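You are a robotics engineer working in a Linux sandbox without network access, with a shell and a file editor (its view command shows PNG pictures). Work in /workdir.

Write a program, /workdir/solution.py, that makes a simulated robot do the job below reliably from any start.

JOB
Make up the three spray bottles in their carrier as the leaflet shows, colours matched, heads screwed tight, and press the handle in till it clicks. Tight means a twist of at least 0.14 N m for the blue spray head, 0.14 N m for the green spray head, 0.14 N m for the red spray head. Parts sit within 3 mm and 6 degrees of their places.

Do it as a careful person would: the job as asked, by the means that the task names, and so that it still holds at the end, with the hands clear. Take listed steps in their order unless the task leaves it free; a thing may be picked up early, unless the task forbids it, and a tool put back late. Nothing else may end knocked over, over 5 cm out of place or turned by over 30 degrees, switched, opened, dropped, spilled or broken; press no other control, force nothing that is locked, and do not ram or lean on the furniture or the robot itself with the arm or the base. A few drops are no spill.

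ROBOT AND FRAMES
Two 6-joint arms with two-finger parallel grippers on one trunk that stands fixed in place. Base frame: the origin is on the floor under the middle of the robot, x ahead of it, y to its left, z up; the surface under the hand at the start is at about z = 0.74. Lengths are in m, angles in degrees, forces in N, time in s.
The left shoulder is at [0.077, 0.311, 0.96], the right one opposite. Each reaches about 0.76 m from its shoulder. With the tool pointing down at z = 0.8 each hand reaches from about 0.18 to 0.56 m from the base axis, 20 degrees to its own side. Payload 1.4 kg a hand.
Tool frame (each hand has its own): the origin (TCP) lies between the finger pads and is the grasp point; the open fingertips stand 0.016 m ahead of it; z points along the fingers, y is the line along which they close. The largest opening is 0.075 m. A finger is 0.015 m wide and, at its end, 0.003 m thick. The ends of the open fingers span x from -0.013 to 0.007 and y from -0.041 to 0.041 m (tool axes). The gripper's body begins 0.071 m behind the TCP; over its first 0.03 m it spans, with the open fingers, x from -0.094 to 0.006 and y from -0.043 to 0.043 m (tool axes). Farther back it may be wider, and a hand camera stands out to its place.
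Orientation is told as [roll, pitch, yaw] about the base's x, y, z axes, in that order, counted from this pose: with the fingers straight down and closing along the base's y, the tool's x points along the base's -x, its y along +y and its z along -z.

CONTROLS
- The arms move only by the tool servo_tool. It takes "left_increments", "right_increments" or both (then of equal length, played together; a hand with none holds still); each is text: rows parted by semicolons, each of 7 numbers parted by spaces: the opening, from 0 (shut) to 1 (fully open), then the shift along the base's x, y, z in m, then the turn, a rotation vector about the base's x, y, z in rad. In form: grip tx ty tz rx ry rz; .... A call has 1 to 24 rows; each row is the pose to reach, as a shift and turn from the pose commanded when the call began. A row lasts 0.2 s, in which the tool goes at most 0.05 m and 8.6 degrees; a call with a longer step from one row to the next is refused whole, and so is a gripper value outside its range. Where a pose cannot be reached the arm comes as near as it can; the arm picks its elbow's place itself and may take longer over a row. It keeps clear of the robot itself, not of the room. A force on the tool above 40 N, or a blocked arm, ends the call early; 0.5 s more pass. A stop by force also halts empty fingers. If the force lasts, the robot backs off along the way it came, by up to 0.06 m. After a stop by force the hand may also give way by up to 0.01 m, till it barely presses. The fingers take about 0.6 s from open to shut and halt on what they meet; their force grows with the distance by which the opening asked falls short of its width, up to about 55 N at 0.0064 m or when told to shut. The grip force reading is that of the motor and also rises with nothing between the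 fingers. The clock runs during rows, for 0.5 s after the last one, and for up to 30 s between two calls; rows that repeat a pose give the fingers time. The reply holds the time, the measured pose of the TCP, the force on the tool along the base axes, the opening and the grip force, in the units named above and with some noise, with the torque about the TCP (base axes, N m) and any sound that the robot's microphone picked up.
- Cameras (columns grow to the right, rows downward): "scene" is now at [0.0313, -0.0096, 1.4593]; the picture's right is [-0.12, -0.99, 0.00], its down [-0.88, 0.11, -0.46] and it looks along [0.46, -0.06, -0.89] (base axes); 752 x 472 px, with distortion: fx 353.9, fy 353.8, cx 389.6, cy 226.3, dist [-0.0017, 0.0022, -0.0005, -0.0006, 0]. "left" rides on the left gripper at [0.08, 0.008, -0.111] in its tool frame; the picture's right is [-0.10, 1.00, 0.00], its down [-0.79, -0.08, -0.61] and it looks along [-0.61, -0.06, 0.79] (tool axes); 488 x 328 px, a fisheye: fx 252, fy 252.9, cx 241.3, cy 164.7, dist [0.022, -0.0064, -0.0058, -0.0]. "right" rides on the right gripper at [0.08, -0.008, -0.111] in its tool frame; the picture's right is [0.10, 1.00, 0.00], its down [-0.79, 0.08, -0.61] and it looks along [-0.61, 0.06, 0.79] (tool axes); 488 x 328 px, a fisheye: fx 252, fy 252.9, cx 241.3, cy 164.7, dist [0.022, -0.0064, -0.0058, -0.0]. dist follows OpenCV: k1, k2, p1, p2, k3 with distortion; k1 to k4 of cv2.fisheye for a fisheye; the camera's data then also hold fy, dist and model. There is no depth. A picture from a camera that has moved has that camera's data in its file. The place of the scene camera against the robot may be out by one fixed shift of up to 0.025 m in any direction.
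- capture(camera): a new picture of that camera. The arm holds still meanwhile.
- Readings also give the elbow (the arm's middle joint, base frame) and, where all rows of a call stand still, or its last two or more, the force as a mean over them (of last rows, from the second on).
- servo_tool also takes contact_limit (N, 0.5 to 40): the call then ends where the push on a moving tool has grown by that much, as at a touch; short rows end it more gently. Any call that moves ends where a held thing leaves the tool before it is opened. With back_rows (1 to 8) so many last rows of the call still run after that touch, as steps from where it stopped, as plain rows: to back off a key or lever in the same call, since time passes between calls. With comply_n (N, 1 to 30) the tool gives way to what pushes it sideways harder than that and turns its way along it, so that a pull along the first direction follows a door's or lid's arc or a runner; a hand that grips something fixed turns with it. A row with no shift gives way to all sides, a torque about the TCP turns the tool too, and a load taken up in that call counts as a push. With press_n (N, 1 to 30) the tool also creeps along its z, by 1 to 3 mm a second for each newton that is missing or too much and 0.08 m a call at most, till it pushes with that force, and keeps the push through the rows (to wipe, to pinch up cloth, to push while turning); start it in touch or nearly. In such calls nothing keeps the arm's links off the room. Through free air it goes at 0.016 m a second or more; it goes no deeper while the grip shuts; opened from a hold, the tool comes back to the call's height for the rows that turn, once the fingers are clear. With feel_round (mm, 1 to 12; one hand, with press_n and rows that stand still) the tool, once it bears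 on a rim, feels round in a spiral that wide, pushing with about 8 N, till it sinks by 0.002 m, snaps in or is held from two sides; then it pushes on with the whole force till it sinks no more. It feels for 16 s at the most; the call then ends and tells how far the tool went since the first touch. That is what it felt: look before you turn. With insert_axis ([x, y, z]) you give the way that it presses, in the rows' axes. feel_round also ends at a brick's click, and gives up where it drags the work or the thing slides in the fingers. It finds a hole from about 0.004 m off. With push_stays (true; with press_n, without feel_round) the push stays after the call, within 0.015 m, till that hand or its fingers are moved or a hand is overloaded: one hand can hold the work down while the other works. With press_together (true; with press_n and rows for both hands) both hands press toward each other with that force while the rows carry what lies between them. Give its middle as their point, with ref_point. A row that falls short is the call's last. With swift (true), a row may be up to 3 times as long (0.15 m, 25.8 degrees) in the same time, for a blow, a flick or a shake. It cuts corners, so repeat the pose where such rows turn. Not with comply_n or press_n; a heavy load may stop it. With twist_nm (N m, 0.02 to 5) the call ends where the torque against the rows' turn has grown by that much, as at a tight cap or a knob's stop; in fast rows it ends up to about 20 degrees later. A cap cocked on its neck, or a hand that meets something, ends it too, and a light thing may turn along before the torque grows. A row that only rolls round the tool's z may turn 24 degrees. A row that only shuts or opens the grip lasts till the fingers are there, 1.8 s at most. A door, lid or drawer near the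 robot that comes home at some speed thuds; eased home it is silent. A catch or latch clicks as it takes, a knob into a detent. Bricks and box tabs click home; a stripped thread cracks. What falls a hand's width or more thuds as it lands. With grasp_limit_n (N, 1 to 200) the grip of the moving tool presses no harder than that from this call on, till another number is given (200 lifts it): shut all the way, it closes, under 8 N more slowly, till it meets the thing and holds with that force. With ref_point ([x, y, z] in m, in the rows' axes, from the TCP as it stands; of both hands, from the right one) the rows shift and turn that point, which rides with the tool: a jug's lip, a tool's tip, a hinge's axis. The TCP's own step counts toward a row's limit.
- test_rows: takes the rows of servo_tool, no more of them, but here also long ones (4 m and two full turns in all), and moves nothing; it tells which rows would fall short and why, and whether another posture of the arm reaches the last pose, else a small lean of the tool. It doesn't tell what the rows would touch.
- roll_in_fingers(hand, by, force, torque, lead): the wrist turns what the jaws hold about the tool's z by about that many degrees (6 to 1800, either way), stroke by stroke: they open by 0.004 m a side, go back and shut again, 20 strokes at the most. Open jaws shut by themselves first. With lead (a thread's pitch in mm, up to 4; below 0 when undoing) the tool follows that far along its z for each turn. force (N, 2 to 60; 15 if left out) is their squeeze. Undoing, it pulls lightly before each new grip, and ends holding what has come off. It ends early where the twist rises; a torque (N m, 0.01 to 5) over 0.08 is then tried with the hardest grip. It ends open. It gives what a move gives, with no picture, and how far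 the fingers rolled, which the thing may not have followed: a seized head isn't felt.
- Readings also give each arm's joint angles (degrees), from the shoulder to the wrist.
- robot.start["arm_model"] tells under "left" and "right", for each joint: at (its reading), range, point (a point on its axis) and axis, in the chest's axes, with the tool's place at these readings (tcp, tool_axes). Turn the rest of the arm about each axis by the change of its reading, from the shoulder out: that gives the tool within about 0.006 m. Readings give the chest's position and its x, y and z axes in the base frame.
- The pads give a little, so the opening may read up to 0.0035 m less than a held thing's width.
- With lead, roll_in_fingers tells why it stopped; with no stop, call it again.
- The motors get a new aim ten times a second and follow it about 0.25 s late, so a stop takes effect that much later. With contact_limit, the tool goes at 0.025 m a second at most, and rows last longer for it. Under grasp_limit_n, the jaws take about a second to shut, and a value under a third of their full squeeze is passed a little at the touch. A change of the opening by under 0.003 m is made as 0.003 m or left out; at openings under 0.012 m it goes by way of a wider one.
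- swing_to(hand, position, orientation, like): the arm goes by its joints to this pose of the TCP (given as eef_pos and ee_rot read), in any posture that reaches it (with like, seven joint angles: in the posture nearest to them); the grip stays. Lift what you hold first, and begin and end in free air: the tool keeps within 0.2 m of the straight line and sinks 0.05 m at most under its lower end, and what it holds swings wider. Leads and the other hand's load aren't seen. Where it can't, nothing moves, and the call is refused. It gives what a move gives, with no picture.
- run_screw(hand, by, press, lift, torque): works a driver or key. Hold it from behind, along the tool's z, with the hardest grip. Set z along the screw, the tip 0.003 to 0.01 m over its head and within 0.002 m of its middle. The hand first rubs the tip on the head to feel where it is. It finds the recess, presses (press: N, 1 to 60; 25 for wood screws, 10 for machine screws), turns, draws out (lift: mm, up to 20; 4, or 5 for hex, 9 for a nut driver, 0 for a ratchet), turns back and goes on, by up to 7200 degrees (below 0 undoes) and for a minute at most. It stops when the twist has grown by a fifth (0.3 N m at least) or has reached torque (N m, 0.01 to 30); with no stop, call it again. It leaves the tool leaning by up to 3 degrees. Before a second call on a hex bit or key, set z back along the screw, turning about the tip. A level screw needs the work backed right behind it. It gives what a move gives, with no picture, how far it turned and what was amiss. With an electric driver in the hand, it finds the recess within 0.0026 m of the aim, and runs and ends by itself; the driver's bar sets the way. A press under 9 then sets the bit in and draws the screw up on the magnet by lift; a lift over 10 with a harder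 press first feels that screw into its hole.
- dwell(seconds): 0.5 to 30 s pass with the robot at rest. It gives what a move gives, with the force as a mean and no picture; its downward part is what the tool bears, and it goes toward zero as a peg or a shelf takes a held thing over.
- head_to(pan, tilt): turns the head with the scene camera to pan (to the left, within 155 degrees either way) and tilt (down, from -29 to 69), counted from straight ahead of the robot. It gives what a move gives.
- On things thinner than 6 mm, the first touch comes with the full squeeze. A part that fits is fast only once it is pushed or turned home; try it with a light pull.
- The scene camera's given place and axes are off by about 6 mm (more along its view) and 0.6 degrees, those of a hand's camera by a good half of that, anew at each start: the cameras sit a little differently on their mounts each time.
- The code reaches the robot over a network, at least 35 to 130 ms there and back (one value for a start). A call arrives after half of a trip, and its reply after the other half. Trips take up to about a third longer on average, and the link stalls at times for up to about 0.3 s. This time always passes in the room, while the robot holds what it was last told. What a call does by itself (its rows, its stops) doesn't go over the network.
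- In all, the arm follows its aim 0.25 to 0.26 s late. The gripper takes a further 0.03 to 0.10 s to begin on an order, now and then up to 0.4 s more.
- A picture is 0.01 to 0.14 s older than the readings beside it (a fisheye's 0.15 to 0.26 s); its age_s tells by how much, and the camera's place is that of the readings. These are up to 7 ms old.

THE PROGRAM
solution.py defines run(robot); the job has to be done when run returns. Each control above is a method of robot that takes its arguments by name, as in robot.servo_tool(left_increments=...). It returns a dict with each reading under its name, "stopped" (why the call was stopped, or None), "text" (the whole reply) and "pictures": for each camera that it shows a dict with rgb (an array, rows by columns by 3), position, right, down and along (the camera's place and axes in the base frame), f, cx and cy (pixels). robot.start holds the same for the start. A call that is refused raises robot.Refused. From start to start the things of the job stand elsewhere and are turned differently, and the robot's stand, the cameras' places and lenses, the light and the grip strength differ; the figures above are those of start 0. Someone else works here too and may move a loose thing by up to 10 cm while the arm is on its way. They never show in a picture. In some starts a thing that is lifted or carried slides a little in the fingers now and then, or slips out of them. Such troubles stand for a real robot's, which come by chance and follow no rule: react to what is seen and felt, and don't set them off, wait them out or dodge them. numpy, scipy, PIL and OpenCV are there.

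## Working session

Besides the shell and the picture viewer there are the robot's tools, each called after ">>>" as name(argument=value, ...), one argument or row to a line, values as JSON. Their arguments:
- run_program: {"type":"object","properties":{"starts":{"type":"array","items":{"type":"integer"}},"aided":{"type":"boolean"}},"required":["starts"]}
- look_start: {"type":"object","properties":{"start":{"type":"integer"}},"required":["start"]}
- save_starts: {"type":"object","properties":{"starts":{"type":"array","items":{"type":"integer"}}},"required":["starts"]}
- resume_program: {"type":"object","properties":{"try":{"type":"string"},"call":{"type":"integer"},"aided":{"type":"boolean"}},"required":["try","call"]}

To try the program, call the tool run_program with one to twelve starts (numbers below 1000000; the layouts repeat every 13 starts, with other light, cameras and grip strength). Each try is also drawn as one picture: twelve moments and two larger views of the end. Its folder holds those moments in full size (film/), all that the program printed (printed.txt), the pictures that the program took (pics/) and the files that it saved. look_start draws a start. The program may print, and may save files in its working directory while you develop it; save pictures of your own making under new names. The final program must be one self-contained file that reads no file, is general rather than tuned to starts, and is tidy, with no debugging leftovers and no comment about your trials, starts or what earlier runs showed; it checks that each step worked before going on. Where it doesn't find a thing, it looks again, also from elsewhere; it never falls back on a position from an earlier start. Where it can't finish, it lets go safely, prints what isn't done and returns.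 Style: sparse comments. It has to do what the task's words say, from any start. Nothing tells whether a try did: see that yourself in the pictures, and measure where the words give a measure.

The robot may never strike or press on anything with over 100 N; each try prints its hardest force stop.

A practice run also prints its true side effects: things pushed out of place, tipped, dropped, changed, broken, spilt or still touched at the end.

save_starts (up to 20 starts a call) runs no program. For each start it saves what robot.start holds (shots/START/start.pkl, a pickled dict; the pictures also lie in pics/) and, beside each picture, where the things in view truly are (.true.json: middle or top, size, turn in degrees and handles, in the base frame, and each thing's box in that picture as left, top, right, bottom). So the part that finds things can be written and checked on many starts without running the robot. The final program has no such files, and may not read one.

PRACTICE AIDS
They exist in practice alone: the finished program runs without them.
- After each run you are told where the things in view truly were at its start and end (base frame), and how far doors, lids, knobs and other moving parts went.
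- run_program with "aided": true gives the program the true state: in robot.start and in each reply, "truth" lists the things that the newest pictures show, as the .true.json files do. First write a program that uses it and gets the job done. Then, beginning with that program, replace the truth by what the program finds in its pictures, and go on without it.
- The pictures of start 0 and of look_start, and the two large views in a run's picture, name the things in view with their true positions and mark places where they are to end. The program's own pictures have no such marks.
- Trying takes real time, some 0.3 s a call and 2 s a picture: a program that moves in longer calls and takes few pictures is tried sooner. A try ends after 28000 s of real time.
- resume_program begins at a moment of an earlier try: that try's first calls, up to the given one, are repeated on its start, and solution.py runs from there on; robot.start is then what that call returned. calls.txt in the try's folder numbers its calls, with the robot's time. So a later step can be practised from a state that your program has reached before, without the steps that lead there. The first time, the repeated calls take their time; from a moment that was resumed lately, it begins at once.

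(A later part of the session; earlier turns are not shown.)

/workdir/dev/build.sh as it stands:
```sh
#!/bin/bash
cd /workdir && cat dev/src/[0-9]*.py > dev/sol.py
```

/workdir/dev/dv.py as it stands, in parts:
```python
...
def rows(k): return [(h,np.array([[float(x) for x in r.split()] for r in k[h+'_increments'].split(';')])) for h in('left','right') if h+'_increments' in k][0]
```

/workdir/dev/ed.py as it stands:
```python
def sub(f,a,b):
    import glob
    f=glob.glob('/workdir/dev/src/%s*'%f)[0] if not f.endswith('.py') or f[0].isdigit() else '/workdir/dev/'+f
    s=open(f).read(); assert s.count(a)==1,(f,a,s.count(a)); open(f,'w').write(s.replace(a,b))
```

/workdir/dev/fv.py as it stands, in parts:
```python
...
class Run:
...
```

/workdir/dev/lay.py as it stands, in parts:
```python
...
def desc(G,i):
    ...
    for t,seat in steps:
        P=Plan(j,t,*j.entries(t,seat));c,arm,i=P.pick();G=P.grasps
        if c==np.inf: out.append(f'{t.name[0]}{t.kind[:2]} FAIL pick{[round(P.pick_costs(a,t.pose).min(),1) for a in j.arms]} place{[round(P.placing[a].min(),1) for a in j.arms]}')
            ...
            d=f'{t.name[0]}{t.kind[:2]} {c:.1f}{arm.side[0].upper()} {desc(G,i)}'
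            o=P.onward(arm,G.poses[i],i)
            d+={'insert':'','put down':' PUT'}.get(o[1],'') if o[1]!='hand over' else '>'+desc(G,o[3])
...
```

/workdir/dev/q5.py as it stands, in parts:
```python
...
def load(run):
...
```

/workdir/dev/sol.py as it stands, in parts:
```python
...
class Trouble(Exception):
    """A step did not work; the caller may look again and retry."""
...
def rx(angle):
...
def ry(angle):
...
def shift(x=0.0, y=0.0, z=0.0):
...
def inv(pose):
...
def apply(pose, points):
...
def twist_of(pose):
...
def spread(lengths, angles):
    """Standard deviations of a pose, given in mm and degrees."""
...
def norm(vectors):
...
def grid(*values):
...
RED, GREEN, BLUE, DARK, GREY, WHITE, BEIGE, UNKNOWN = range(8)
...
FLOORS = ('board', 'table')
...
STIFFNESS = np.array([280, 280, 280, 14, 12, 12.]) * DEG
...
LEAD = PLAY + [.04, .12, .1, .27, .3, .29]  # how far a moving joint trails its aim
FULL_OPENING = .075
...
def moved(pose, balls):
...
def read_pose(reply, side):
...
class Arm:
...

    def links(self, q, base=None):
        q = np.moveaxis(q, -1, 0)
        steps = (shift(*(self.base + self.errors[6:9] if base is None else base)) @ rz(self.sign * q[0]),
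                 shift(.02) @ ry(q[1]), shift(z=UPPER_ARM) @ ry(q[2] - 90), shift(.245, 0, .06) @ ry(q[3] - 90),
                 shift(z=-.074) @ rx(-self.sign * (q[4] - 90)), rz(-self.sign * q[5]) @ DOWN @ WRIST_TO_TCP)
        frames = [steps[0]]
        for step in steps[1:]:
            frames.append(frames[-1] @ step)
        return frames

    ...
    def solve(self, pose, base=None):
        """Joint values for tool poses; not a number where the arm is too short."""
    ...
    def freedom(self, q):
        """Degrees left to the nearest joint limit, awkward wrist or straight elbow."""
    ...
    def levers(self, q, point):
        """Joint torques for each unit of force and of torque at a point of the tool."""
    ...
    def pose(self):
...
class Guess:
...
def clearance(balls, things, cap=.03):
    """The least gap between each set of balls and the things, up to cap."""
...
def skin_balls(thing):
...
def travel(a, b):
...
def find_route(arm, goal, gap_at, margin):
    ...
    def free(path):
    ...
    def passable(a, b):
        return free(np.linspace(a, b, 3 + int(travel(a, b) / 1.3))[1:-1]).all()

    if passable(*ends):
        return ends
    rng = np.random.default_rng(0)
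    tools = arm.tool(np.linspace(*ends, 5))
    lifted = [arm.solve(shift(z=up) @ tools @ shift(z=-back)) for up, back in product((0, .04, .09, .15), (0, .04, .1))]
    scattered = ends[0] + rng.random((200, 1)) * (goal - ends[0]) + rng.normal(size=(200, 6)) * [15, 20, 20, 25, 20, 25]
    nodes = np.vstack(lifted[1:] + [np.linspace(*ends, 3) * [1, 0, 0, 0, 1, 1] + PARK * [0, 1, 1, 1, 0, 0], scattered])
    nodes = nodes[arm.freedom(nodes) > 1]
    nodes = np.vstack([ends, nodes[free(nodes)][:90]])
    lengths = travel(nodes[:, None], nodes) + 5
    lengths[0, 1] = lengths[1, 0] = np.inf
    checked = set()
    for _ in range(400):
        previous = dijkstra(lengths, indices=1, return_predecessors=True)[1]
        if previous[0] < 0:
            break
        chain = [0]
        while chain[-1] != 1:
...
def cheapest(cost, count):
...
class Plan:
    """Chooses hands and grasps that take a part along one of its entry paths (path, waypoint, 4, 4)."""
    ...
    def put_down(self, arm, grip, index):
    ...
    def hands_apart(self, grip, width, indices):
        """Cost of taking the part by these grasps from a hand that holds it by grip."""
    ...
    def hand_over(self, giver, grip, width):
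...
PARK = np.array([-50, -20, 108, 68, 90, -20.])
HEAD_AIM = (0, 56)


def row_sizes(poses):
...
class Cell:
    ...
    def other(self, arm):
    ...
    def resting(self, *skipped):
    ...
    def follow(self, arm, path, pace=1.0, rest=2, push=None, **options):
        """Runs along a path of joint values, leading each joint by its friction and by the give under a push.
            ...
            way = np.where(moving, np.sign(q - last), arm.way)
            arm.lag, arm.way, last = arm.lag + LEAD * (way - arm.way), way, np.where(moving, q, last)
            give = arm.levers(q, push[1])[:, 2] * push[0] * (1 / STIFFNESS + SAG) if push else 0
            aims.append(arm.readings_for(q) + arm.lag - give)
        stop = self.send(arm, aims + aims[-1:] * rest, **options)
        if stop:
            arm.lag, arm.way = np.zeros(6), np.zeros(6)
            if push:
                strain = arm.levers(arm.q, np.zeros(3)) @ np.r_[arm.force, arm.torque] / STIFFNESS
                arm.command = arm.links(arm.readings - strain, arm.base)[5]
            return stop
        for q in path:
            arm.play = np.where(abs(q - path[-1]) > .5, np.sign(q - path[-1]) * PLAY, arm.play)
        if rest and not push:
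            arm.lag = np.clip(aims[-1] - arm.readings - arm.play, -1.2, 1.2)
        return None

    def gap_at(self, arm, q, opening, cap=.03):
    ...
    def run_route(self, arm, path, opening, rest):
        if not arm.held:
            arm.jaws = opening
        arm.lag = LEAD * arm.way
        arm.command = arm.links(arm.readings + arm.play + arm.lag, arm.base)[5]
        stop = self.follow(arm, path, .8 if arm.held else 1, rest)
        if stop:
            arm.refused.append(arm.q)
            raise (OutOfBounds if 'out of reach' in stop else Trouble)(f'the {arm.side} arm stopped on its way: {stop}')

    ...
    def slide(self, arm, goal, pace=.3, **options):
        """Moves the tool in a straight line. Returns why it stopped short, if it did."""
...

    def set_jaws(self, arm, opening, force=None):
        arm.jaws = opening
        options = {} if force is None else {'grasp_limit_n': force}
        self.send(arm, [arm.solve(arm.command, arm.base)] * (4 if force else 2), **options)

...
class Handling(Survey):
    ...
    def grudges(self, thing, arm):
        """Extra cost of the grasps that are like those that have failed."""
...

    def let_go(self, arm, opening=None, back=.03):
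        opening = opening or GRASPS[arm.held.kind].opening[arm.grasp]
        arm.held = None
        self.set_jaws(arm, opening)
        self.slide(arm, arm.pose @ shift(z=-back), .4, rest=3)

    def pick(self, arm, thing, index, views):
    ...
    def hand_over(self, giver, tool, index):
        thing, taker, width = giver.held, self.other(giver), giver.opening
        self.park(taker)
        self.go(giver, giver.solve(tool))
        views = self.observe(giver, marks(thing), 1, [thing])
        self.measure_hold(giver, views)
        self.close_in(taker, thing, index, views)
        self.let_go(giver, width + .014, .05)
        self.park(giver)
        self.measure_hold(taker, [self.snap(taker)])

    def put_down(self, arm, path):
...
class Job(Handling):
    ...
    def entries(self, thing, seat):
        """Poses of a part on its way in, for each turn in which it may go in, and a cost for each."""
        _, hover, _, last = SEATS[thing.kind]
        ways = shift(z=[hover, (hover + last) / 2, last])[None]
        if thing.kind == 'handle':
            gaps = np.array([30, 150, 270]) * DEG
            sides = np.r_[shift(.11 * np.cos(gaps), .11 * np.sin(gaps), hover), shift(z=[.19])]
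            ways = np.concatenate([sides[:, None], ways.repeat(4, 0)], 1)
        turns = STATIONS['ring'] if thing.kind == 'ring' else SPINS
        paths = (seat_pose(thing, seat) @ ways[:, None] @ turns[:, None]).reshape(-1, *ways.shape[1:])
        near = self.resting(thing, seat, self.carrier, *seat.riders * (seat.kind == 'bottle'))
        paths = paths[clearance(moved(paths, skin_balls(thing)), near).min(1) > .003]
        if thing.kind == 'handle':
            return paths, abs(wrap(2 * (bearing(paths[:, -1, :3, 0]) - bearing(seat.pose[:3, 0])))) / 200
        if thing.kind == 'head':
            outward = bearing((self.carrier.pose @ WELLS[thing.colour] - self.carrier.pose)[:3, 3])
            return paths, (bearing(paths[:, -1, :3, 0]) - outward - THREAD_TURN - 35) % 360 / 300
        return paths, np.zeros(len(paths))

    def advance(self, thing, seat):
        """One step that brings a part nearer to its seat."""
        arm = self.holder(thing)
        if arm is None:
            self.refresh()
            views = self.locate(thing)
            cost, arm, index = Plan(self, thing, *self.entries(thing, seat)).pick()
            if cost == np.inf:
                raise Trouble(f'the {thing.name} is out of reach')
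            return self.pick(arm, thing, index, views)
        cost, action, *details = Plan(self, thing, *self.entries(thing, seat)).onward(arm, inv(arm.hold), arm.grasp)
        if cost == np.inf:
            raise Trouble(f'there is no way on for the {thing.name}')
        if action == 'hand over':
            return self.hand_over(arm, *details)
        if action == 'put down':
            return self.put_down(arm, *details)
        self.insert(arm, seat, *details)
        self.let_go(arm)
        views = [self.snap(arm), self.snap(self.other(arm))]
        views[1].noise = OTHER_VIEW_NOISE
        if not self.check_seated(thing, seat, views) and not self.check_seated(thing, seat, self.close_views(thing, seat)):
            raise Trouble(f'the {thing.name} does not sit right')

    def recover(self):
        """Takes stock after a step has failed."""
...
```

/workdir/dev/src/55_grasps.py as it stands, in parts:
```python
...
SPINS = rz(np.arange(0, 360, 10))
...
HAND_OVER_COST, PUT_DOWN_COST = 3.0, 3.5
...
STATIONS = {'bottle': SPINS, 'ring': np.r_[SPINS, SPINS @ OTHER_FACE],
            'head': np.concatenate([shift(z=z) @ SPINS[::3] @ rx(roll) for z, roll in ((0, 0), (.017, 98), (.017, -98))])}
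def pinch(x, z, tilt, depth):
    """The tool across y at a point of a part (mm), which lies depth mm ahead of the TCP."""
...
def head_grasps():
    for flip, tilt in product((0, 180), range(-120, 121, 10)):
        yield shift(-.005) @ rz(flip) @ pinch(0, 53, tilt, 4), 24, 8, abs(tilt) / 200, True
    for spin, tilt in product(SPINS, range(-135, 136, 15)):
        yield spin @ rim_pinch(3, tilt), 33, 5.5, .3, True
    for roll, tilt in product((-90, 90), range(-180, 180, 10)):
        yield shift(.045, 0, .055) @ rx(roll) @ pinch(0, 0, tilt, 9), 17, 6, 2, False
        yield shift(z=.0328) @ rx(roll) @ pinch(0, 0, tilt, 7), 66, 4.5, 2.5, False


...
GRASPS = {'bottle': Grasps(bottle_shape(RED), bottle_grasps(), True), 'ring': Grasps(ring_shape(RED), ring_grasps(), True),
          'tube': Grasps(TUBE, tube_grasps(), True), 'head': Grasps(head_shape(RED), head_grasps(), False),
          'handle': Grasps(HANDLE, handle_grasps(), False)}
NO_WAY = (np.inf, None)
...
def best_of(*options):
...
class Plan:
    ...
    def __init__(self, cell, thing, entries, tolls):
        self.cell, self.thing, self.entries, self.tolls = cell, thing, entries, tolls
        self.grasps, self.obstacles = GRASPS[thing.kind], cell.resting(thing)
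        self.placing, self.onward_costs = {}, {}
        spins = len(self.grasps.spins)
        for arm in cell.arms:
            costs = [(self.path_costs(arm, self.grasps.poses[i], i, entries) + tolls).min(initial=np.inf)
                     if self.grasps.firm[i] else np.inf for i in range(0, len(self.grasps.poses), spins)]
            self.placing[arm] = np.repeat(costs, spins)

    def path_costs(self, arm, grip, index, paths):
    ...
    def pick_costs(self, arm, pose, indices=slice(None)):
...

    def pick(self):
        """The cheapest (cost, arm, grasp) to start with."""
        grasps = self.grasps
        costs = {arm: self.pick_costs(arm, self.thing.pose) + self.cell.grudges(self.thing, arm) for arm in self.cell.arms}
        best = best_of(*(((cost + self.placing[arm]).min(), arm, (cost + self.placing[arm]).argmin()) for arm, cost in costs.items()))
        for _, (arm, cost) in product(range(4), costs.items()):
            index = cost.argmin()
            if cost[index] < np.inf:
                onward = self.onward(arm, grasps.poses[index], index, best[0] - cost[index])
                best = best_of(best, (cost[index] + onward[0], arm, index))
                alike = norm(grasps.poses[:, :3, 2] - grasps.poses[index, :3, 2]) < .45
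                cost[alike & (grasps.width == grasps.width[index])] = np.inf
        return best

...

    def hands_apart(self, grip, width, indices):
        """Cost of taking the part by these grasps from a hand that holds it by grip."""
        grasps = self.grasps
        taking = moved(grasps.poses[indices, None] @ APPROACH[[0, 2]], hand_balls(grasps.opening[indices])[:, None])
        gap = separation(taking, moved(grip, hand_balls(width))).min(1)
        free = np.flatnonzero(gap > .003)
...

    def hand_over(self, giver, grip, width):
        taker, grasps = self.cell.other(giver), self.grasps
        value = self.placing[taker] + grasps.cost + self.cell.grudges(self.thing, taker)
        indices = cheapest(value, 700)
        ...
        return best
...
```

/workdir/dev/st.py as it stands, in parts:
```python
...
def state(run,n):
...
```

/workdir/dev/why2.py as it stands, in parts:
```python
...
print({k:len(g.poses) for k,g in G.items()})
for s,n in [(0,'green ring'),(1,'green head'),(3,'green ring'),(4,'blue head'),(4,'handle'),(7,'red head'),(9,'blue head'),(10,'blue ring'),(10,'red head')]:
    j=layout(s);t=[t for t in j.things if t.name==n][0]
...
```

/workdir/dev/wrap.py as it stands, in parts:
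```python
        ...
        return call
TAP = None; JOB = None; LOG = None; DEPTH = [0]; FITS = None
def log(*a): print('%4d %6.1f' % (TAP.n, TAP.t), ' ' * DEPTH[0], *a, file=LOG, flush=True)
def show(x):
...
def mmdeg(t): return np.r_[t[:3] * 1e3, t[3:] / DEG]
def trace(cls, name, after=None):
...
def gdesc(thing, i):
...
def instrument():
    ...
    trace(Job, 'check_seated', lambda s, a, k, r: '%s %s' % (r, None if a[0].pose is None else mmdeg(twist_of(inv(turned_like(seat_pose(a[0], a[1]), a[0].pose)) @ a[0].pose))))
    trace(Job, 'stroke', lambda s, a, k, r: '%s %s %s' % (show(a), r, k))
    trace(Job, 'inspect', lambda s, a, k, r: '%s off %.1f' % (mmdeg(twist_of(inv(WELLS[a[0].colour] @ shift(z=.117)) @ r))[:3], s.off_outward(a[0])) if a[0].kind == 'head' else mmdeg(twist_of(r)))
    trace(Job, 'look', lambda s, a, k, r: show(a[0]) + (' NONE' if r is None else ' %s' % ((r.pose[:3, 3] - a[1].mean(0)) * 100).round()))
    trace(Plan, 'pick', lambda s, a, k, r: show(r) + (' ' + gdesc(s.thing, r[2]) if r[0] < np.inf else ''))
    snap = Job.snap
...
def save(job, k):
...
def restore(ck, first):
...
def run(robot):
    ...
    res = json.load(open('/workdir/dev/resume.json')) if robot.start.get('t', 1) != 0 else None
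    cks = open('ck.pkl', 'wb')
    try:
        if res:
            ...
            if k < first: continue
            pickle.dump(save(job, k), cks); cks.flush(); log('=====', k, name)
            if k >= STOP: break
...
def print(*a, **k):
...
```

```bash
cd /workdir/dev; cat > q12.py <<'E'
from st import *
np.set_printoptions(precision=2)
X=[]
for run in ['032_start0','032_start1','032_start2','032_start8']:
    R=Run(run);j=restore(pickle.load(open(f'/workdir/runs/{run}/ck.pkl','rb')),R.st)
    for n,(name,k,r) in enumerate(R.L):
        if name=='servo_tool' and 'torque' in (r['stopped'] or '') and k.get('twist_nm')==.25:
            h=rows(k)[0];a=j.arms[h=='right'];P=read_pose(R.L[n+3][2],h)
            if any('out of reach' in x for m in (1,2,3) for x in R.L[n+m][2]): print('oor');continue
            for m in (3,2,1):
                rw=rows(R.L[n+m][1])[1][-1];P[:3,3]-=rw[1:4];P[:3,:3]=Rotation.from_rotvec(rw[4:]).as_matrix().T@P[:3,:3]
            rd=lambda m:a.solve(read_pose(R.L[m][2],h),a.base)
            cmd=a.solve(P,a.base);q=rd(n)
            W=np.r_[r[h+'_force'],r[h+'_ft_torque']];s=-a.levers(q,np.zeros(3))@W/STIFFNESS
            d=rd(n-1)-rd(n-3)
            X.append((cmd-q,s,d));print(h[0],r['stopped'][11:17],'true',cmd-q,'wrench',s,'defl',d,W[:3])
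X=np.array(X)
for i in range(6):
    y=X[:,0,i];print(i,'rms %.2f'%np.sqrt((y**2).mean()),'wrench resid %.2f'%np.sqrt(((y-X[:,1,i])**2).mean()),[('k=%.2f'%(c:=X[:,m,i]@y/(X[:,m,i]@X[:,m,i])),'%.2f'%np.sqrt(((y-c*X[:,m,i])**2).mean())) for m in (1,2)])
E
OMP_NUM_THREADS=1 python q12.py
```

```text
r row 14 true [-0.21  0.48  0.38 -0.6   0.   -0.52] wrench [-0.02  0.43  0.21 -1.25  0.41 -0.01] defl [-0.    0.84  0.12  0.04  0.04  0.19] [-1.2 -0.7  5.4]
r row 3  true [-0.01  0.7   0.06 -0.11  0.24 -0.84] wrench [-0.03  0.86  0.62  1.71  0.83 -0.44] defl [-0.02  1.08 -0.07  0.2   0.17 -0.05] [ 0.7  1.3 10.4]
r row 11 true [-0.3   0.53  0.6  -0.36 -0.03 -0.34] wrench [-0.03  0.89  0.69  2.    0.22 -0.26] defl [-2.9   1.15  0.1  -6.27 10.41 73.14] [ 1.2  1.1 11.3]
r row 3  true [ 0.01  0.87  0.51 -0.46 -0.18 -0.74] wrench [ 0.04  1.02  0.76  1.86  0.3  -0.43] defl [ 0.03  1.44 -0.1   0.21  0.33 -0.07] [ 1.3  0.3 12.8]
r row 13 true [-0.16  0.41  0.6  -0.82 -0.9   0.1 ] wrench [-0.03  0.74  0.59  0.12 -1.16  0.18] defl [ 0.24  0.86  0.45 -0.21 -0.62  0.13] [ 0.3  0.7 11.4]
r row 3  true [-0.1   0.54  0.75 -0.66  0.25 -0.15] wrench [-0.06  0.59  0.48  0.1   0.29 -0.18] defl [ 0.07  0.93  0.19 -0.   -0.22 -0.08] [-0.9  0.5  9.4]
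r row 18 true [-0.1   1.18 -0.01  1.54 -1.28  0.16] wrench [ 0.02  0.99  0.54  0.63 -1.49  0.57] defl [-0.1   0.68  1.33  0.03  0.66 -0.08] [-3.2 -2.4 11. ]
r row 4  true [-0.14  0.89  0.42  1.44 -1.88  0.11] wrench [-0.05  1.06  0.66  2.21 -1.41  0.16] defl [-0.07  1.14  0.7   0.51 -0.65  0.14] [-2.1 -0.8 11.3]
l row 3  true [-0.21  0.69  1.09  0.25 -0.89 -0.09] wrench [-0.14  0.97  0.48 -0.51  0.16  0.28] defl [-0.15  1.    0.86  0.14 -0.68 -0.41] [-3.2  1.   9.6]
l row 3  true [-0.16  0.79  0.74  0.54 -0.81  0.04] wrench [-0.02  0.91  0.4  -1.51 -0.61  0.58] defl [ 0.05  0.89  0.94  0.1  -0.35 -0.28] [-3.2  2.4  9.1]
l row 3  true [-0.12  0.95  0.59  0.78 -0.97  0.33] wrench [-0.03  0.93  0.45 -0.64 -0.79  0.63] defl [-0.06  0.91  1.14 -0.18 -0.51 -0.45] [-2.9  1.8  9.2]
r row 14 true [-0.01  1.35 -0.26  2.31  0.86 -0.27] wrench [ 0.01  0.94  0.56  1.11  1.69 -1.23] defl [0.04 1.1  0.3  0.54 1.41 0.17] [-2.2 -2.1 10.8]
r row 3  true [ 0.05  0.98  0.66  0.2   0.25 -0.07] wrench [ 0.05  1.08  0.56 -0.87  0.27 -0.25] defl [0.12 1.01 0.83 0.28 0.31 0.05] [-1.3 -2.1 11.7]
r row 12 true [ 0.09  1.13 -0.21  0.58  0.5  -0.25] wrench [-0.05  0.66  0.41 -0.1   0.93 -0.34] defl [-0.12  0.65  0.6  -0.01  0.02 -0.02] [-0.7  0.3  8.4]
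r row 3  true [ 0.05  1.05  0.25  0.17  0.62 -0.26] wrench [-0.14  0.88  0.49 -1.31  2.27 -0.68] defl [-0.01  0.79  0.93 -0.21  0.38  0.08] [-2.8 -0.1 11. ]
r row 8  true [-0.06  1.34 -0.03  1.37  0.27 -0.14] wrench [-0.04  0.9   0.46 -0.67  0.98 -0.57] defl [ 0.06  1.11  0.54  0.69  0.61 -0.04] [-2.5 -1.4  9.9]
r row 3  true [-0.05  1.19  0.36  0.61  0.04 -0.24] wrench [-0.03  1.29  0.8   2.17  0.99 -0.44] defl [ 0.11  1.63 -0.4   1.2   0.3   0.08] [ 0.6  1.  13.5]
l row 14 true [-0.13  0.94  0.19 -0.1  -0.36 -0.13] wrench [-0.07  1.04  0.75  0.6  -0.24 -0.09] defl [0.19 0.83 0.57 0.06 0.2  0.06] [-0.1 -1.2 14. ]
l row 3  true [ 0.11  0.5   0.93 -0.49  1.06  0.01] wrench [ 0.12  1.08  0.77  1.28  1.17 -0.03] defl [ 0.05  1.55 -0.38  0.69  0.67  0.06] [ 1.   1.1 13.8]
r row 14 true [-0.09  1.05  0.37  0.41  0.18  0.28] wrench [ 0.07  0.85  0.6  -0.16  0.1  -0.34] defl [0.09 0.91 0.39 0.46 0.57 0.03] [-0.1 -1.1 12. ]
r row 3  true [-0.05  0.97  0.49  0.3   0.09 -0.01] wrench [ 0.05  0.82  0.52 -0.74 -0.32 -0.09] defl [0.09 0.79 0.73 0.5  0.31 0.08] [-0.9 -1.5 11.2]
r row 8  true [ 0.2   1.38 -0.23  1.22  1.02 -0.37] wrench [ 0.1   1.05  0.57 -0.64  1.35 -0.73] defl [0.09 1.27 0.23 0.5  1.17 0.  ] [-1.8 -1.6 12.2]
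r row 3  true [ 0.15  1.26  0.17  0.74  1.22 -0.44] wrench [ 0.05  0.88  0.45 -1.09  1.01 -0.7 ] defl [-0.01  1.49 -0.1   0.85  0.83  0.07] [-2.2 -1.1  9.9]
r row 12 true [ 0.03  0.64  0.94 -0.04  0.68  0.16] wrench [-0.07  0.82  0.45 -1.35  0.9  -0.45] defl [-0.03  1.06  0.53 -0.01  0.31  0.05] [-2.6 -0.4 10.4]
r row 3  true [ 0.02  1.23  0.02  0.57  0.34 -0.23] wrench [ 0.01  0.79  0.47 -0.44  0.4  -0.25] defl [ 0.18  0.92  0.73 -0.03  0.29  0.14] [-1.5 -0.9  9.8]
r row 15 true [-0.06  0.99  0.26 -0.03  0.15 -0.39] wrench [ 0.04  0.95  0.74  1.6   0.24 -0.48] defl [ 0.09  0.9   0.69 -0.32  0.3   0.02] [ 1.8  0.  12.7]
r row 3  true [-0.02  0.71  0.85 -0.55 -0.27 -0.13] wrench [-0.18  1.08  0.75  0.31 -0.11 -0.17] defl [-0.21  0.95  0.48 -0.01 -0.56 -0.25] [-0.2  2.4 14.3]
0 rms 0.12 wrench resid 0.11 [('k=0.72', '0.11'), ('k=0.10', '0.11')]
1 rms 0.96 wrench resid 0.28 [('k=0.99', '0.28'), ('k=0.84', '0.34')]
2 rms 0.54 wrench resid 0.42 [('k=0.67', '0.37'), ('k=0.45', '0.46')]
3 rms 0.82 wrench resid 1.42 [('k=0.03', '0.82'), ('k=0.16', '0.80')]
4 rms 0.73 wrench resid 0.54 [('k=0.64', '0.42'), ('k=0.06', '0.72')]
5 rms 0.32 wrench resid 0.36 [('k=0.43', '0.25'), ('k=-0.00', '0.31')]
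```

```bash
cd /workdir/dev; cat > q11.py <<'E'
from st import *
j,by,R=state('032_start12',404);t=by['blue head'];a=j.arms[1];a.held=t;a.hold=inv(a.pose)@t.pose;a.grasp=269
P=Plan(j,t,*j.entries(t,j.bottles[BLUE]));G=P.grasps
print(twist_of(inv(G.poses[269])@inv(a.hold))/spread(1,1), G.poses[269])
for grip in (G.poses[269],inv(a.hold)):
    t0=time.time();print(P.hand_over(a,grip,G.width[269])[::3],P.put_down(a,grip,269)[0],time.time()-t0)
    ind=cheapest(P.placing[j.arms[0]],700);c=P.hands_apart(grip,G.width[269],ind);print([(desc(G,i),round(x,1)) for i,x in zip(ind,c) if x<np.inf])
print(j.bench[:3,3], t.centre)
E
OMP_NUM_THREADS=1 python q11.py; python fv.py 032_start12 404 398
```

```text
[-0.503 -0.076  1.892  0.721  0.442 -1.793] [[ 0.242  0.94   0.242 -0.002]
 [ 0.664 -0.342  0.664 -0.006]
 [ 0.707  0.    -0.707  0.019]
 [ 0.     0.     0.     1.   ]]
(inf,) inf 0.021040916442871094
[]
(inf,) inf 0.01529240608215332
[]
[ 0.625 -0.112  0.749] [ 0.404 -0.442  0.805]
```

View /workdir/v/a.png

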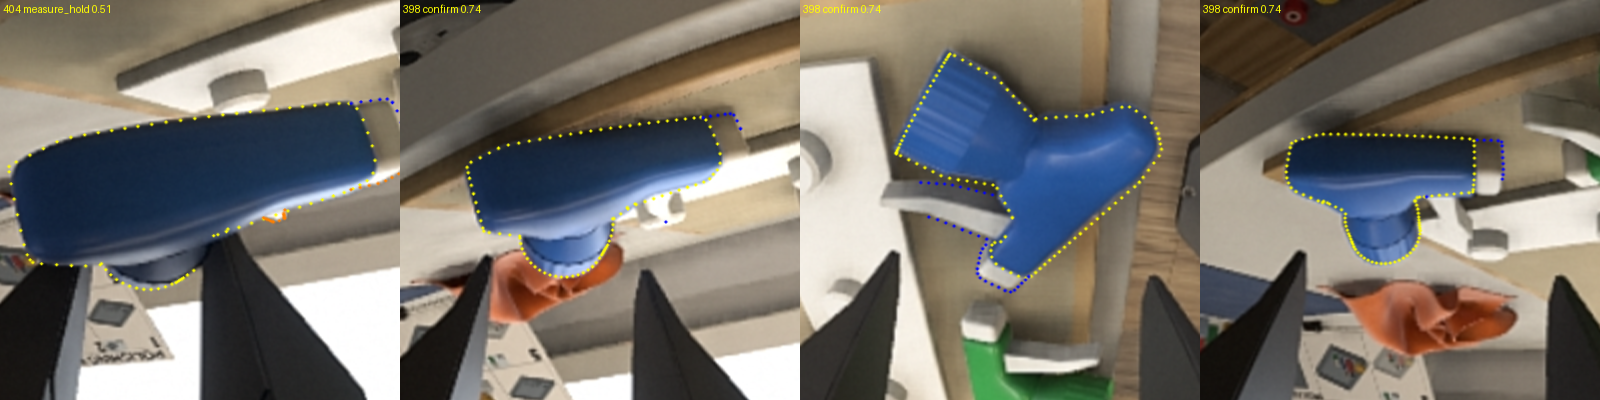

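```bash
cd /workdir/dev; cp -r src src_032; python - <<'E'
s=open('src/55_grasps.py').read()
a=s.index("    def pick(self):"); b=s.index("    def hands_apart(")
s=s[:a]+'''    def alike(self, index):
        poses, width = self.grasps.poses, self.grasps.width
        return (norm(poses[:, :3, 2] - poses[index, :3, 2]) < .45) & (width == width[index])

    def pick(self, pose, deep=False):
        """The cheapest (cost, arm, grasp) to take the part where it rests; deep allows one more step on the way."""
        costs = {arm: self.pick_costs(arm, pose) + self.cell.grudges(self.thing, arm) for arm in self.cell.arms}
        totals = {arm: cost + self.placing[arm] for arm, cost in costs.items()}
        best = best_of(*((total.min(), arm, total.argmin()) for arm, total in totals.items()))
        for _, (arm, cost) in product(range(4), costs.items()):
            index = cost.argmin()
            if cost[index] < best[0] and not (deep and best[0] < np.inf):
                onward = self.onward(arm, self.grasps.poses[index], index, best[0] - cost[index], deep)
                best = best_of(best, (cost[index] + onward[0], arm, index))
                cost[self.alike(index)] = np.inf
        return best

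    def onward(self, arm, grip, index, limit=np.inf, deep=False):
        """The cheapest (cost, action, details) for a part in a hand; dearer ways than limit are not sought."""
        best, taker, width = NO_WAY, self.cell.other(arm), self.grasps.width[index]
        if self.grasps.firm[index] and len(self.entries):
            cost = self.path_costs(arm, grip, index, self.entries) + self.tolls
            best = (cost.min(), 'insert', self.entries[cost.argmin()])
        if min(limit, best[0]) > HAND_OVER_COST + 1:
            best = best_of(best, self.hand_over(arm, grip, width, self.placing[taker]))
        if min(limit, best[0]) > PUT_DOWN_COST + 2:
            best = best_of(best, self.put_down(arm, grip, index, self.direct_cost, 24))
        if deep and best[0] == np.inf:
            best = self.put_down(arm, grip, index, lambda rest: self.pick(rest)[0], 5)
        values = np.zeros(len(self.grasps.poses))
        for _ in range(6 if deep and best[0] == np.inf else 0):
            cost, *relay = self.hand_over(arm, grip, width, values)
            if cost < best[0]:
                best = best_of(best, (cost + self.onward(taker, self.grasps.poses[relay[2]], relay[2])[0], *relay))
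                values[self.alike(relay[2])] = np.inf
        return best

    def free_places(self, arm, count=4):
        """Places on the board that have room and lie well for an arm, with a cost for each."""
        places = apply(self.cell.bench, grid(np.arange(-.21, .03, .02), np.arange(-.34, .35, .02), [0]).T)
        room = clearance(np.c_[places + [0, 0, .004], np.zeros(len(places))][:, None], self.solids, .11)
        cost = (.11 - room) * 12 + abs(norm((places - arm.base)[:, :2]) - .38) * 6
        cost[room < .04] = np.inf
        for _ in range(count):
            best = cost.argmin()
            if cost[best] < np.inf:
                yield places[best], cost[best]
                cost[norm(places - places[best]) < .08] = np.inf

    def put_down(self, arm, grip, index, cost_from, count):
        """The cheapest way on by a rest on the board; cost_from rates a resting pose, count of them at most."""
        stations, options, best = STATIONS.get(self.thing.kind), [], NO_WAY
        for place, toll in self.free_places(arm) if stations is not None else ():
            paths = shift(z=[.04, 0]) @ (shift(*place) @ stations)[:, None]
            room = clearance(moved(paths, skin_balls(self.thing)), self.solids).min(1)
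            costs = np.where(room > .012, self.path_costs(arm, grip, index, paths) + toll + PUT_DOWN_COST, np.inf)
            options += [(costs[i], paths[i]) for i in cheapest(costs, 1 if len(self.grasps.spins) > 1 else count // 2)]
        for cost, path in sorted(options, key=lambda option: option[0])[:count]:
            if cost + 1 < best[0]:
                best = best_of(best, (cost + cost_from(path[-1]), 'put down', path))
        return best

    def direct_cost(self, pose):
        if pose.tobytes() not in self.direct_costs:
            able = {arm: np.flatnonzero(np.isfinite(cost)) for arm, cost in self.placing.items()}
            self.direct_costs[pose.tobytes()] = min(
                (self.pick_costs(arm, pose, some) + self.placing[arm][some]).min(initial=np.inf) for arm, some in able.items())
        return self.direct_costs[pose.tobytes()]

'''+s[b:]
s=s.replace("        self.placing, self.onward_costs = {}, {}\n","        self.solids = [t for t in self.obstacles if t.name not in FLOORS]\n        self.placing, self.direct_costs = {}, {}\n")
s=s.replace("""    def hand_over(self, giver, grip, width):
        taker, grasps = self.cell.other(giver), self.grasps
        value = self.placing[taker] + grasps.cost""","""    def hand_over(self, giver, grip, width, values):
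        \"\"\"The cheapest way on by the other hand, given what each of its grasps will cost from there on.\"\"\"
        taker, grasps = self.cell.other(giver), self.grasps
        value = values + grasps.cost""")
s=s.replace("""    for roll, tilt in product((-90, 90), range(-180, 180, 10)):
        yield shift(.045, 0, .055) @ rx(roll) @ pinch(0, 0, tilt, 9), 17, 6, 2, False
        yield shift(z=.0328) @ rx(roll) @ pinch(0, 0, tilt, 7), 66, 4.5, 2.5, False
""","""    for spin, tilt in product(SPINS, range(-180, 180, 15)):
        yield spin @ pinch(0, 11, tilt, 11), 33, 3.6, 1.5, False
    for roll, tilt, (depth, gap) in product((-90, 90), range(-180, 180, 10), ((8, 6), (12, 4))):
        yield shift(.046, 0, .0563) @ rx(roll) @ pinch(0, 0, tilt, depth), 17.5, gap, depth / 5, False
        yield shift(z=.0335) @ rx(roll) @ pinch(0, 0, tilt, depth - 2), 67, 4, depth / 4, False
""")
open('src/55_grasps.py','w').write(s)
E
cat > p1.py <<'E'
from ed import sub
sub('90', "near = self.resting(thing, seat, self.carrier, *seat.riders * (seat.kind == 'bottle'))\n",
 "near = self.resting(thing, seat, self.carrier, *seat.riders * (seat.kind == 'bottle'))\n        near = [t for t in near if t.name not in FLOORS]\n")
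sub('90', """            cost, arm, index = Plan(self, thing, *self.entries(thing, seat)).pick()
            if cost == np.inf:
                raise Trouble(f'the {thing.name} is out of reach')
""", """            plan = Plan(self, thing, *self.entries(thing, seat))
            cost, arm, index = plan.pick(thing.pose)
            if cost == np.inf:
                cost, arm, index = plan.pick(thing.pose, deep=True)
            if cost == np.inf:
                raise Trouble(f'the {thing.name} is out of reach')
""")
sub('90', "onward(arm, inv(arm.hold), arm.grasp)", "onward(arm, inv(arm.hold), arm.grasp, deep=True)")
sub('lay.py', "c,arm,i=P.pick();G=P.grasps", "c,arm,i=P.pick(t.pose);G=P.grasps\n        if c==np.inf: c,arm,i=P.pick(t.pose,True);out.append('DEEP')")
sub('lay.py', "o=P.onward(arm,G.poses[i],i)", "o=P.onward(arm,G.poses[i],i,deep=True)")
sub('60', """                strain = arm.levers(arm.q, np.zeros(3)) @ np.r_[arm.force, arm.torque] / STIFFNESS
""", """                strain = arm.levers(arm.q, np.zeros(3)) @ np.r_[arm.force, arm.torque] / STIFFNESS * STRAIN_LEFT
""")
sub('60', "HEAD_AIM = (0, 56)\n", "HEAD_AIM = (0, 56)\nSTRAIN_LEFT = np.array([.7, 1, .7, 0, .6, .4])  # the share of a joint's load that a stop leaves in its command\n")
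sub('60', """        arm.lag = LEAD * arm.way
        arm.command = arm.links(arm.readings + arm.play + arm.lag, arm.base)[5]
        stop =""", """        arm.anchor()
        stop =""")
sub('30', """    def links(self, q, base=None):""", """    def anchor(self):
        \"\"\"Takes the pose at which the free arm has come to rest as the measure of its command.\"\"\"
        self.lag = LEAD * self.way
        self.command = self.links(self.readings + self.play + self.lag, self.base)[5]

    def links(self, q, base=None):""")
sub('60', """    def set_jaws(self""", """    def withdraw(self, arm, tool):
        \"\"\"Draws the hand back from a pose, along the straight way that leaves it most room.\"\"\"
        ways = grid((.05, .035, .02, 0), (0, .02, .045), (0, -.03, .03), (0, -15, 15))
        back, up, aside, pitch = ways[:, :, None] * np.linspace(.15, 1, 9)
        paths = arm.solve(shift(z=up) @ tool @ shift(aside, 0, -back) @ ry(pitch))
        good = (arm.freedom(paths) > min(1, arm.freedom(arm.q))).all(1) & (abs(paths - arm.q) < 45).all((1, 2))
        if good.any():
            gaps = self.gap_at(arm, paths[good].reshape(-1, 6), arm.opening, .02).reshape(-1, 9)
            detour = norm((ways.T - [.05, 0, 0, 0]) * [1, 1, 1, .002])[good]
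            best = np.argmax(np.minimum(gaps.min(1), .005) * 4 + gaps.mean(1) + gaps[:, -1] - .06 * detour)
            arm.anchor()
            self.follow(arm, np.vstack([arm.q, paths[good][best]]), .4, 3)

    def set_jaws(self""")
sub('80', """    def let_go(self, arm, opening=None, back=.03):
        opening = opening or GRASPS[arm.held.kind].opening[arm.grasp]
        arm.held = None
        self.set_jaws(arm, opening)
        self.slide(arm, arm.pose @ shift(z=-back), .4, rest=3)
""", """    def let_go(self, arm, opening=None):
        opening, tool = opening or GRASPS[arm.held.kind].opening[arm.grasp], arm.pose
        arm.held = None
        self.set_jaws(arm, opening)
        self.withdraw(arm, tool)
""")
sub('80', "self.let_go(giver, width + .014, .05)", "self.let_go(giver, min(width + .014, FULL_OPENING))")
sub('50', """        return free(np.linspace(a, b, 3 + int(travel(a, b) / 1.3))[1:-1]).all()
""", """        length = travel(a, b)
        first = np.arange(.35, min(5, length), .35) / length
        shares = np.r_[first, np.linspace(0, 1, 3 + int(length / 1.3))[1:-1], 1 - first]
        return free(a + shares[:, None] * (b - a)).all()
""")
sub('50', """    nodes = np.vstack(lifted[1:] + [np.linspace(*ends, 3) * [1, 0, 0, 0, 1, 1] + PARK * [0, 1, 1, 1, 0, 0], scattered])
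    nodes = nodes[arm.freedom(nodes) > 1]
    nodes = np.vstack([ends, nodes[free(nodes)][:90]])
""", """    beside = ends[np.arange(60) % 2] + rng.normal(size=(60, 6)) * [4, 6, 6, 10, 8, 8]
    nodes = np.vstack(lifted[1:] + [np.linspace(*ends, 3) * [1, 0, 0, 0, 1, 1] + PARK * [0, 1, 1, 1, 0, 0], beside, scattered])
    nodes = nodes[arm.freedom(nodes) > 1]
    nodes = np.vstack([ends, nodes[free(nodes)][:120]])
""")
sub('wrap.py', "    trace(Job, 'stroke',", "    trace(Job, 'withdraw', lambda s, a, k, r: '%s %s F %s' % (show(a[0]), mmdeg(twist_of(inv(a[1]) @ a[0].pose)), a[0].force))\n    trace(Job, 'stroke',")
sub('wrap.py', "    trace(Plan, 'pick', lambda s, a, k, r: show(r) + (' ' + gdesc(s.thing, r[2]) if r[0] < np.inf else ''))", "    trace(Plan, 'pick', lambda s, a, k, r: show(r) + (' ' + gdesc(s.thing, r[2]) if r[0] < np.inf else '') + str(k))\n    recover = Job.recover\n    def recovering(self):\n        pickle.dump(dict(save(self, CKS[1]), trouble=True), CKS[0]); CKS[0].flush(); recover(self)\n    Job.recover = recovering")
sub('wrap.py', "    cks = open('ck.pkl', 'wb')\n", "    cks = CKS[0] = open('ck.pkl', 'wb')\n")
sub('wrap.py', "DEPTH = [0];", "DEPTH = [0]; CKS = [None, 0];")
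sub('wrap.py', "            pickle.dump(save(job, k), cks);", "            CKS[1] = k; pickle.dump(save(job, k), cks);")
E
python p1.py; ./build.sh; export OMP_NUM_THREADS=1; (timeout 560 python lay.py 0 1 2 3 4 5 6 > l1.txt 2>&1 &  timeout 560 python lay.py 7 8 9 10 11 12 > l2.txt 2>&1; wait); cat l1.txt l2.txt
```

```text
{'bottle': 1548, 'ring': 2952, 'tube': 1512, 'head': 1022, 'handle': 772}
0 12s rbo 0.7R w25 t60 | gbo 0.7L w25 t60 | bbo 0.6L w25 t10 | rri 1.1R w39 t30 | gri 5.7L w7 t30>w39 t140 | bri 0.7L w39 t-20 | dtu 1.5L w12 t40 | dtu 1.5L w12 t30 | dtu 1.4L w12 t30 | bhe 4.5R w33 t120>w24 t-30 | rhe 1.9R w33 t-45 | ghe 5.6L w33 t-90>w24 t-40 | hha 0.6R w21 t21
1 11s rbo 0.6R w25 t70 | gbo 0.7L w25 t60 | bbo 0.6L w25 t10 | rri 1.1L w39 t30 | gri 1.0L w39 t-30 | bri 0.7L w39 t-20 | dtu 1.5L w12 t40 | dtu 1.5L w12 t40 | dtu 1.4L w12 t30 | rhe 2.8R w33 t-60 | bhe 2.3R w33 t-45 | ghe 8.0R w33 t90>w24 t20 | hha 1.6R w21 t33
2 11s bbo 0.7L w25 t20 | rbo 0.7R w25 t60 | gbo 0.7L w25 t40 | bri 1.0L w39 t-30 | rri 0.9L w39 t20 | gri 0.9L w39 t-30 | dtu 1.5L w12 t40 | dtu 1.4L w12 t30 | dtu 1.4L w12 t30 | bhe 5.7R w33 t120>w24 t40 | ghe 1.0R w24 t30 | rhe 2.4R w33 t-60 | hha 0.5R w21 t33
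3 14s gbo 4.4L w52 t75 | rbo 4.7L w52 t105>w25 t60 | bbo 0.7L w25 t10 | gri 7.2L w7 t22>w39 t-130 | rri 1.0L w39 t-20 | bri 1.0L w39 t-30 | dtu 1.5L w12 t50 | dtu 1.5L w12 t30 | dtu 1.4L w12 t30 | rhe 4.3R w33 t135>w24 t60 | ghe 7.1R w33 t-75>w24 t50 | bhe 2.2R w33 t-60 | hha 0.6R w21 t33
4 11s rbo 0.6R w25 t70 | bbo 0.6R w25 t70 | gbo 0.6R w25 t70 | rri 1.1R w39 t30 | bri 1.6R w39 t50 | gri 1.1R w39 t30 | dtu 1.6R w12 t60 | dtu 1.6L w12 t60 | dtu 1.5L w12 t50 | DEEP | bhe FAIL pick[(inf), (inf)] place[(0.2), (0.4)] | rhe 4.5R w33 t135>w24 t60 | ghe 2.3R w33 t90 | hha 2.1R w21 t75
5 12s bbo 0.8L w25 t50 | rbo 0.7L w25 t60 | gbo 0.7R w25 t60 | bri 1.1R w39 t40 | rri 1.0R w39 t-10 | gri 1.0R w39 t20 | dtu 1.5R w12 t50 | dtu 1.5L w12 t50 | dtu 1.5L w12 t40 | bhe 4.8R w33 t105>w24 t60 | ghe 4.7R w33 t105>w24 t40 | rhe 3.9R w33 t-60 | hha 0.7R w21 t21
6 13s gbo 4.6L w52 t90>w25 t10 | bbo 0.7L w25 t60 | rbo 0.6L w25 t70 | gri 1.0R w39 t20 | bri 1.1R w39 t30 | rri 1.0R w39 t20 | dtu 1.6R w12 t50 | dtu 1.5L w12 t50 | dtu 1.5L w12 t40 | ghe 2.5R w33 t-60 | rhe 2.4R w33 t-60 | bhe 7.0R w33 t-90>w24 t40 | hha 1.0R w21 t21
{'bottle': 1548, 'ring': 2952, 'tube': 1512, 'head': 1022, 'handle': 772}
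7 10s gbo 4.8L w52 t-90>w25 t-10 | rbo 0.7R w25 t70 | bbo 0.6R w25 t10 | gri 1.0R w39 t-20 | rri 1.0R w39 t20 | bri 1.3L w39 t50 | dtu 1.5R w12 t40 | dtu 1.5R w12 t40 | dtu 1.5R w12 t50 | rhe 7.0R w33 t135>w24 t80 | ghe 5.7R w33 t120>w24 t70 | bhe 4.4R w33 t-75 | hha 0.7R w21 t-33
8 10s bbo 0.7L w25 t70 | rbo 0.6L w25 t70 | gbo 0.7L w25 t60 | bri 1.1R w39 t30 | rri 1.0R w39 t-30 | gri 0.9R w39 t-20 | dtu 1.5R w12 t50 | dtu 1.6R w12 t60 | dtu 1.5L w12 t50 | bhe 5.6R w33 t-90>w24 t90 | ghe 6.4R w33 t90>w24 t50 | rhe 5.5R w33 t105>w24 t60 | hha 1.3R w21 t-33
9 11s rbo 0.6R w25 t70 | bbo 0.7L w25 t50 | gbo 0.6R w25 t70 | rri 1.1R w39 t30 | bri 1.2R w39 t50 | gri 1.1R w39 t30 | dtu 1.6R w12 t60 | dtu 1.6R w12 t60 | dtu 1.5L w12 t40 | DEEP | bhe FAIL pick[(inf), (inf)] place[(0.2), (0.4)] | rhe 0.5R w24 t60 | ghe 1.9R w33 t-45 | hha 2.1R w21 t75
10 11s rbo 0.6L w25 t70 | gbo 0.7L w25 t60 | bbo 0.7L w25 t60 | rri 1.0R w39 t-20 | gri 1.0R w39 t-10 | bri 6.7L w7 t31>w39 t140 | dtu 1.5R w12 t40 | dtu 1.5L w12 t50 | dtu 1.5L w12 t50 | bhe 2.6R w33 t-60 | rhe 6.9R w33 t-60>w24 t70 | ghe 6.4R w33 t-105>w24 t60 | hha 0.5R w21 t33
11 12s bbo 0.6R w25 t70 | rbo 0.7L w25 t60 | gbo 0.7R w25 t70 | bri 1.2L w39 t40 | rri 1.1R w39 t30 | gri 1.0L w39 t-30 | dtu 1.6L w12 t60 | dtu 1.5L w12 t50 | dtu 1.5L w12 t40 | bhe 4.9R w33 t-90>w24 t-60 | ghe 5.0R w33 t-90>w24 t-50 | rhe 4.9R w33 t-120>w24 t50 | hha 1.5R w21 t30
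12 11s bbo 0.7L w25 t70 | rbo 0.6L w25 t70 | gbo 0.7R w25 t70 | bri 1.2R w39 t50 | rri 1.1L w39 t50 | gri 1.0R w39 t-30 | dtu 1.6R w12 t70 | dtu 1.6L w12 t60 | dtu 1.5L w12 t50 | bhe 3.0R w33 t-45 | ghe 2.9R w33 t90 | rhe 5.8R w33 t-75>w24 t90 | hha 1.5R w21 t30
```

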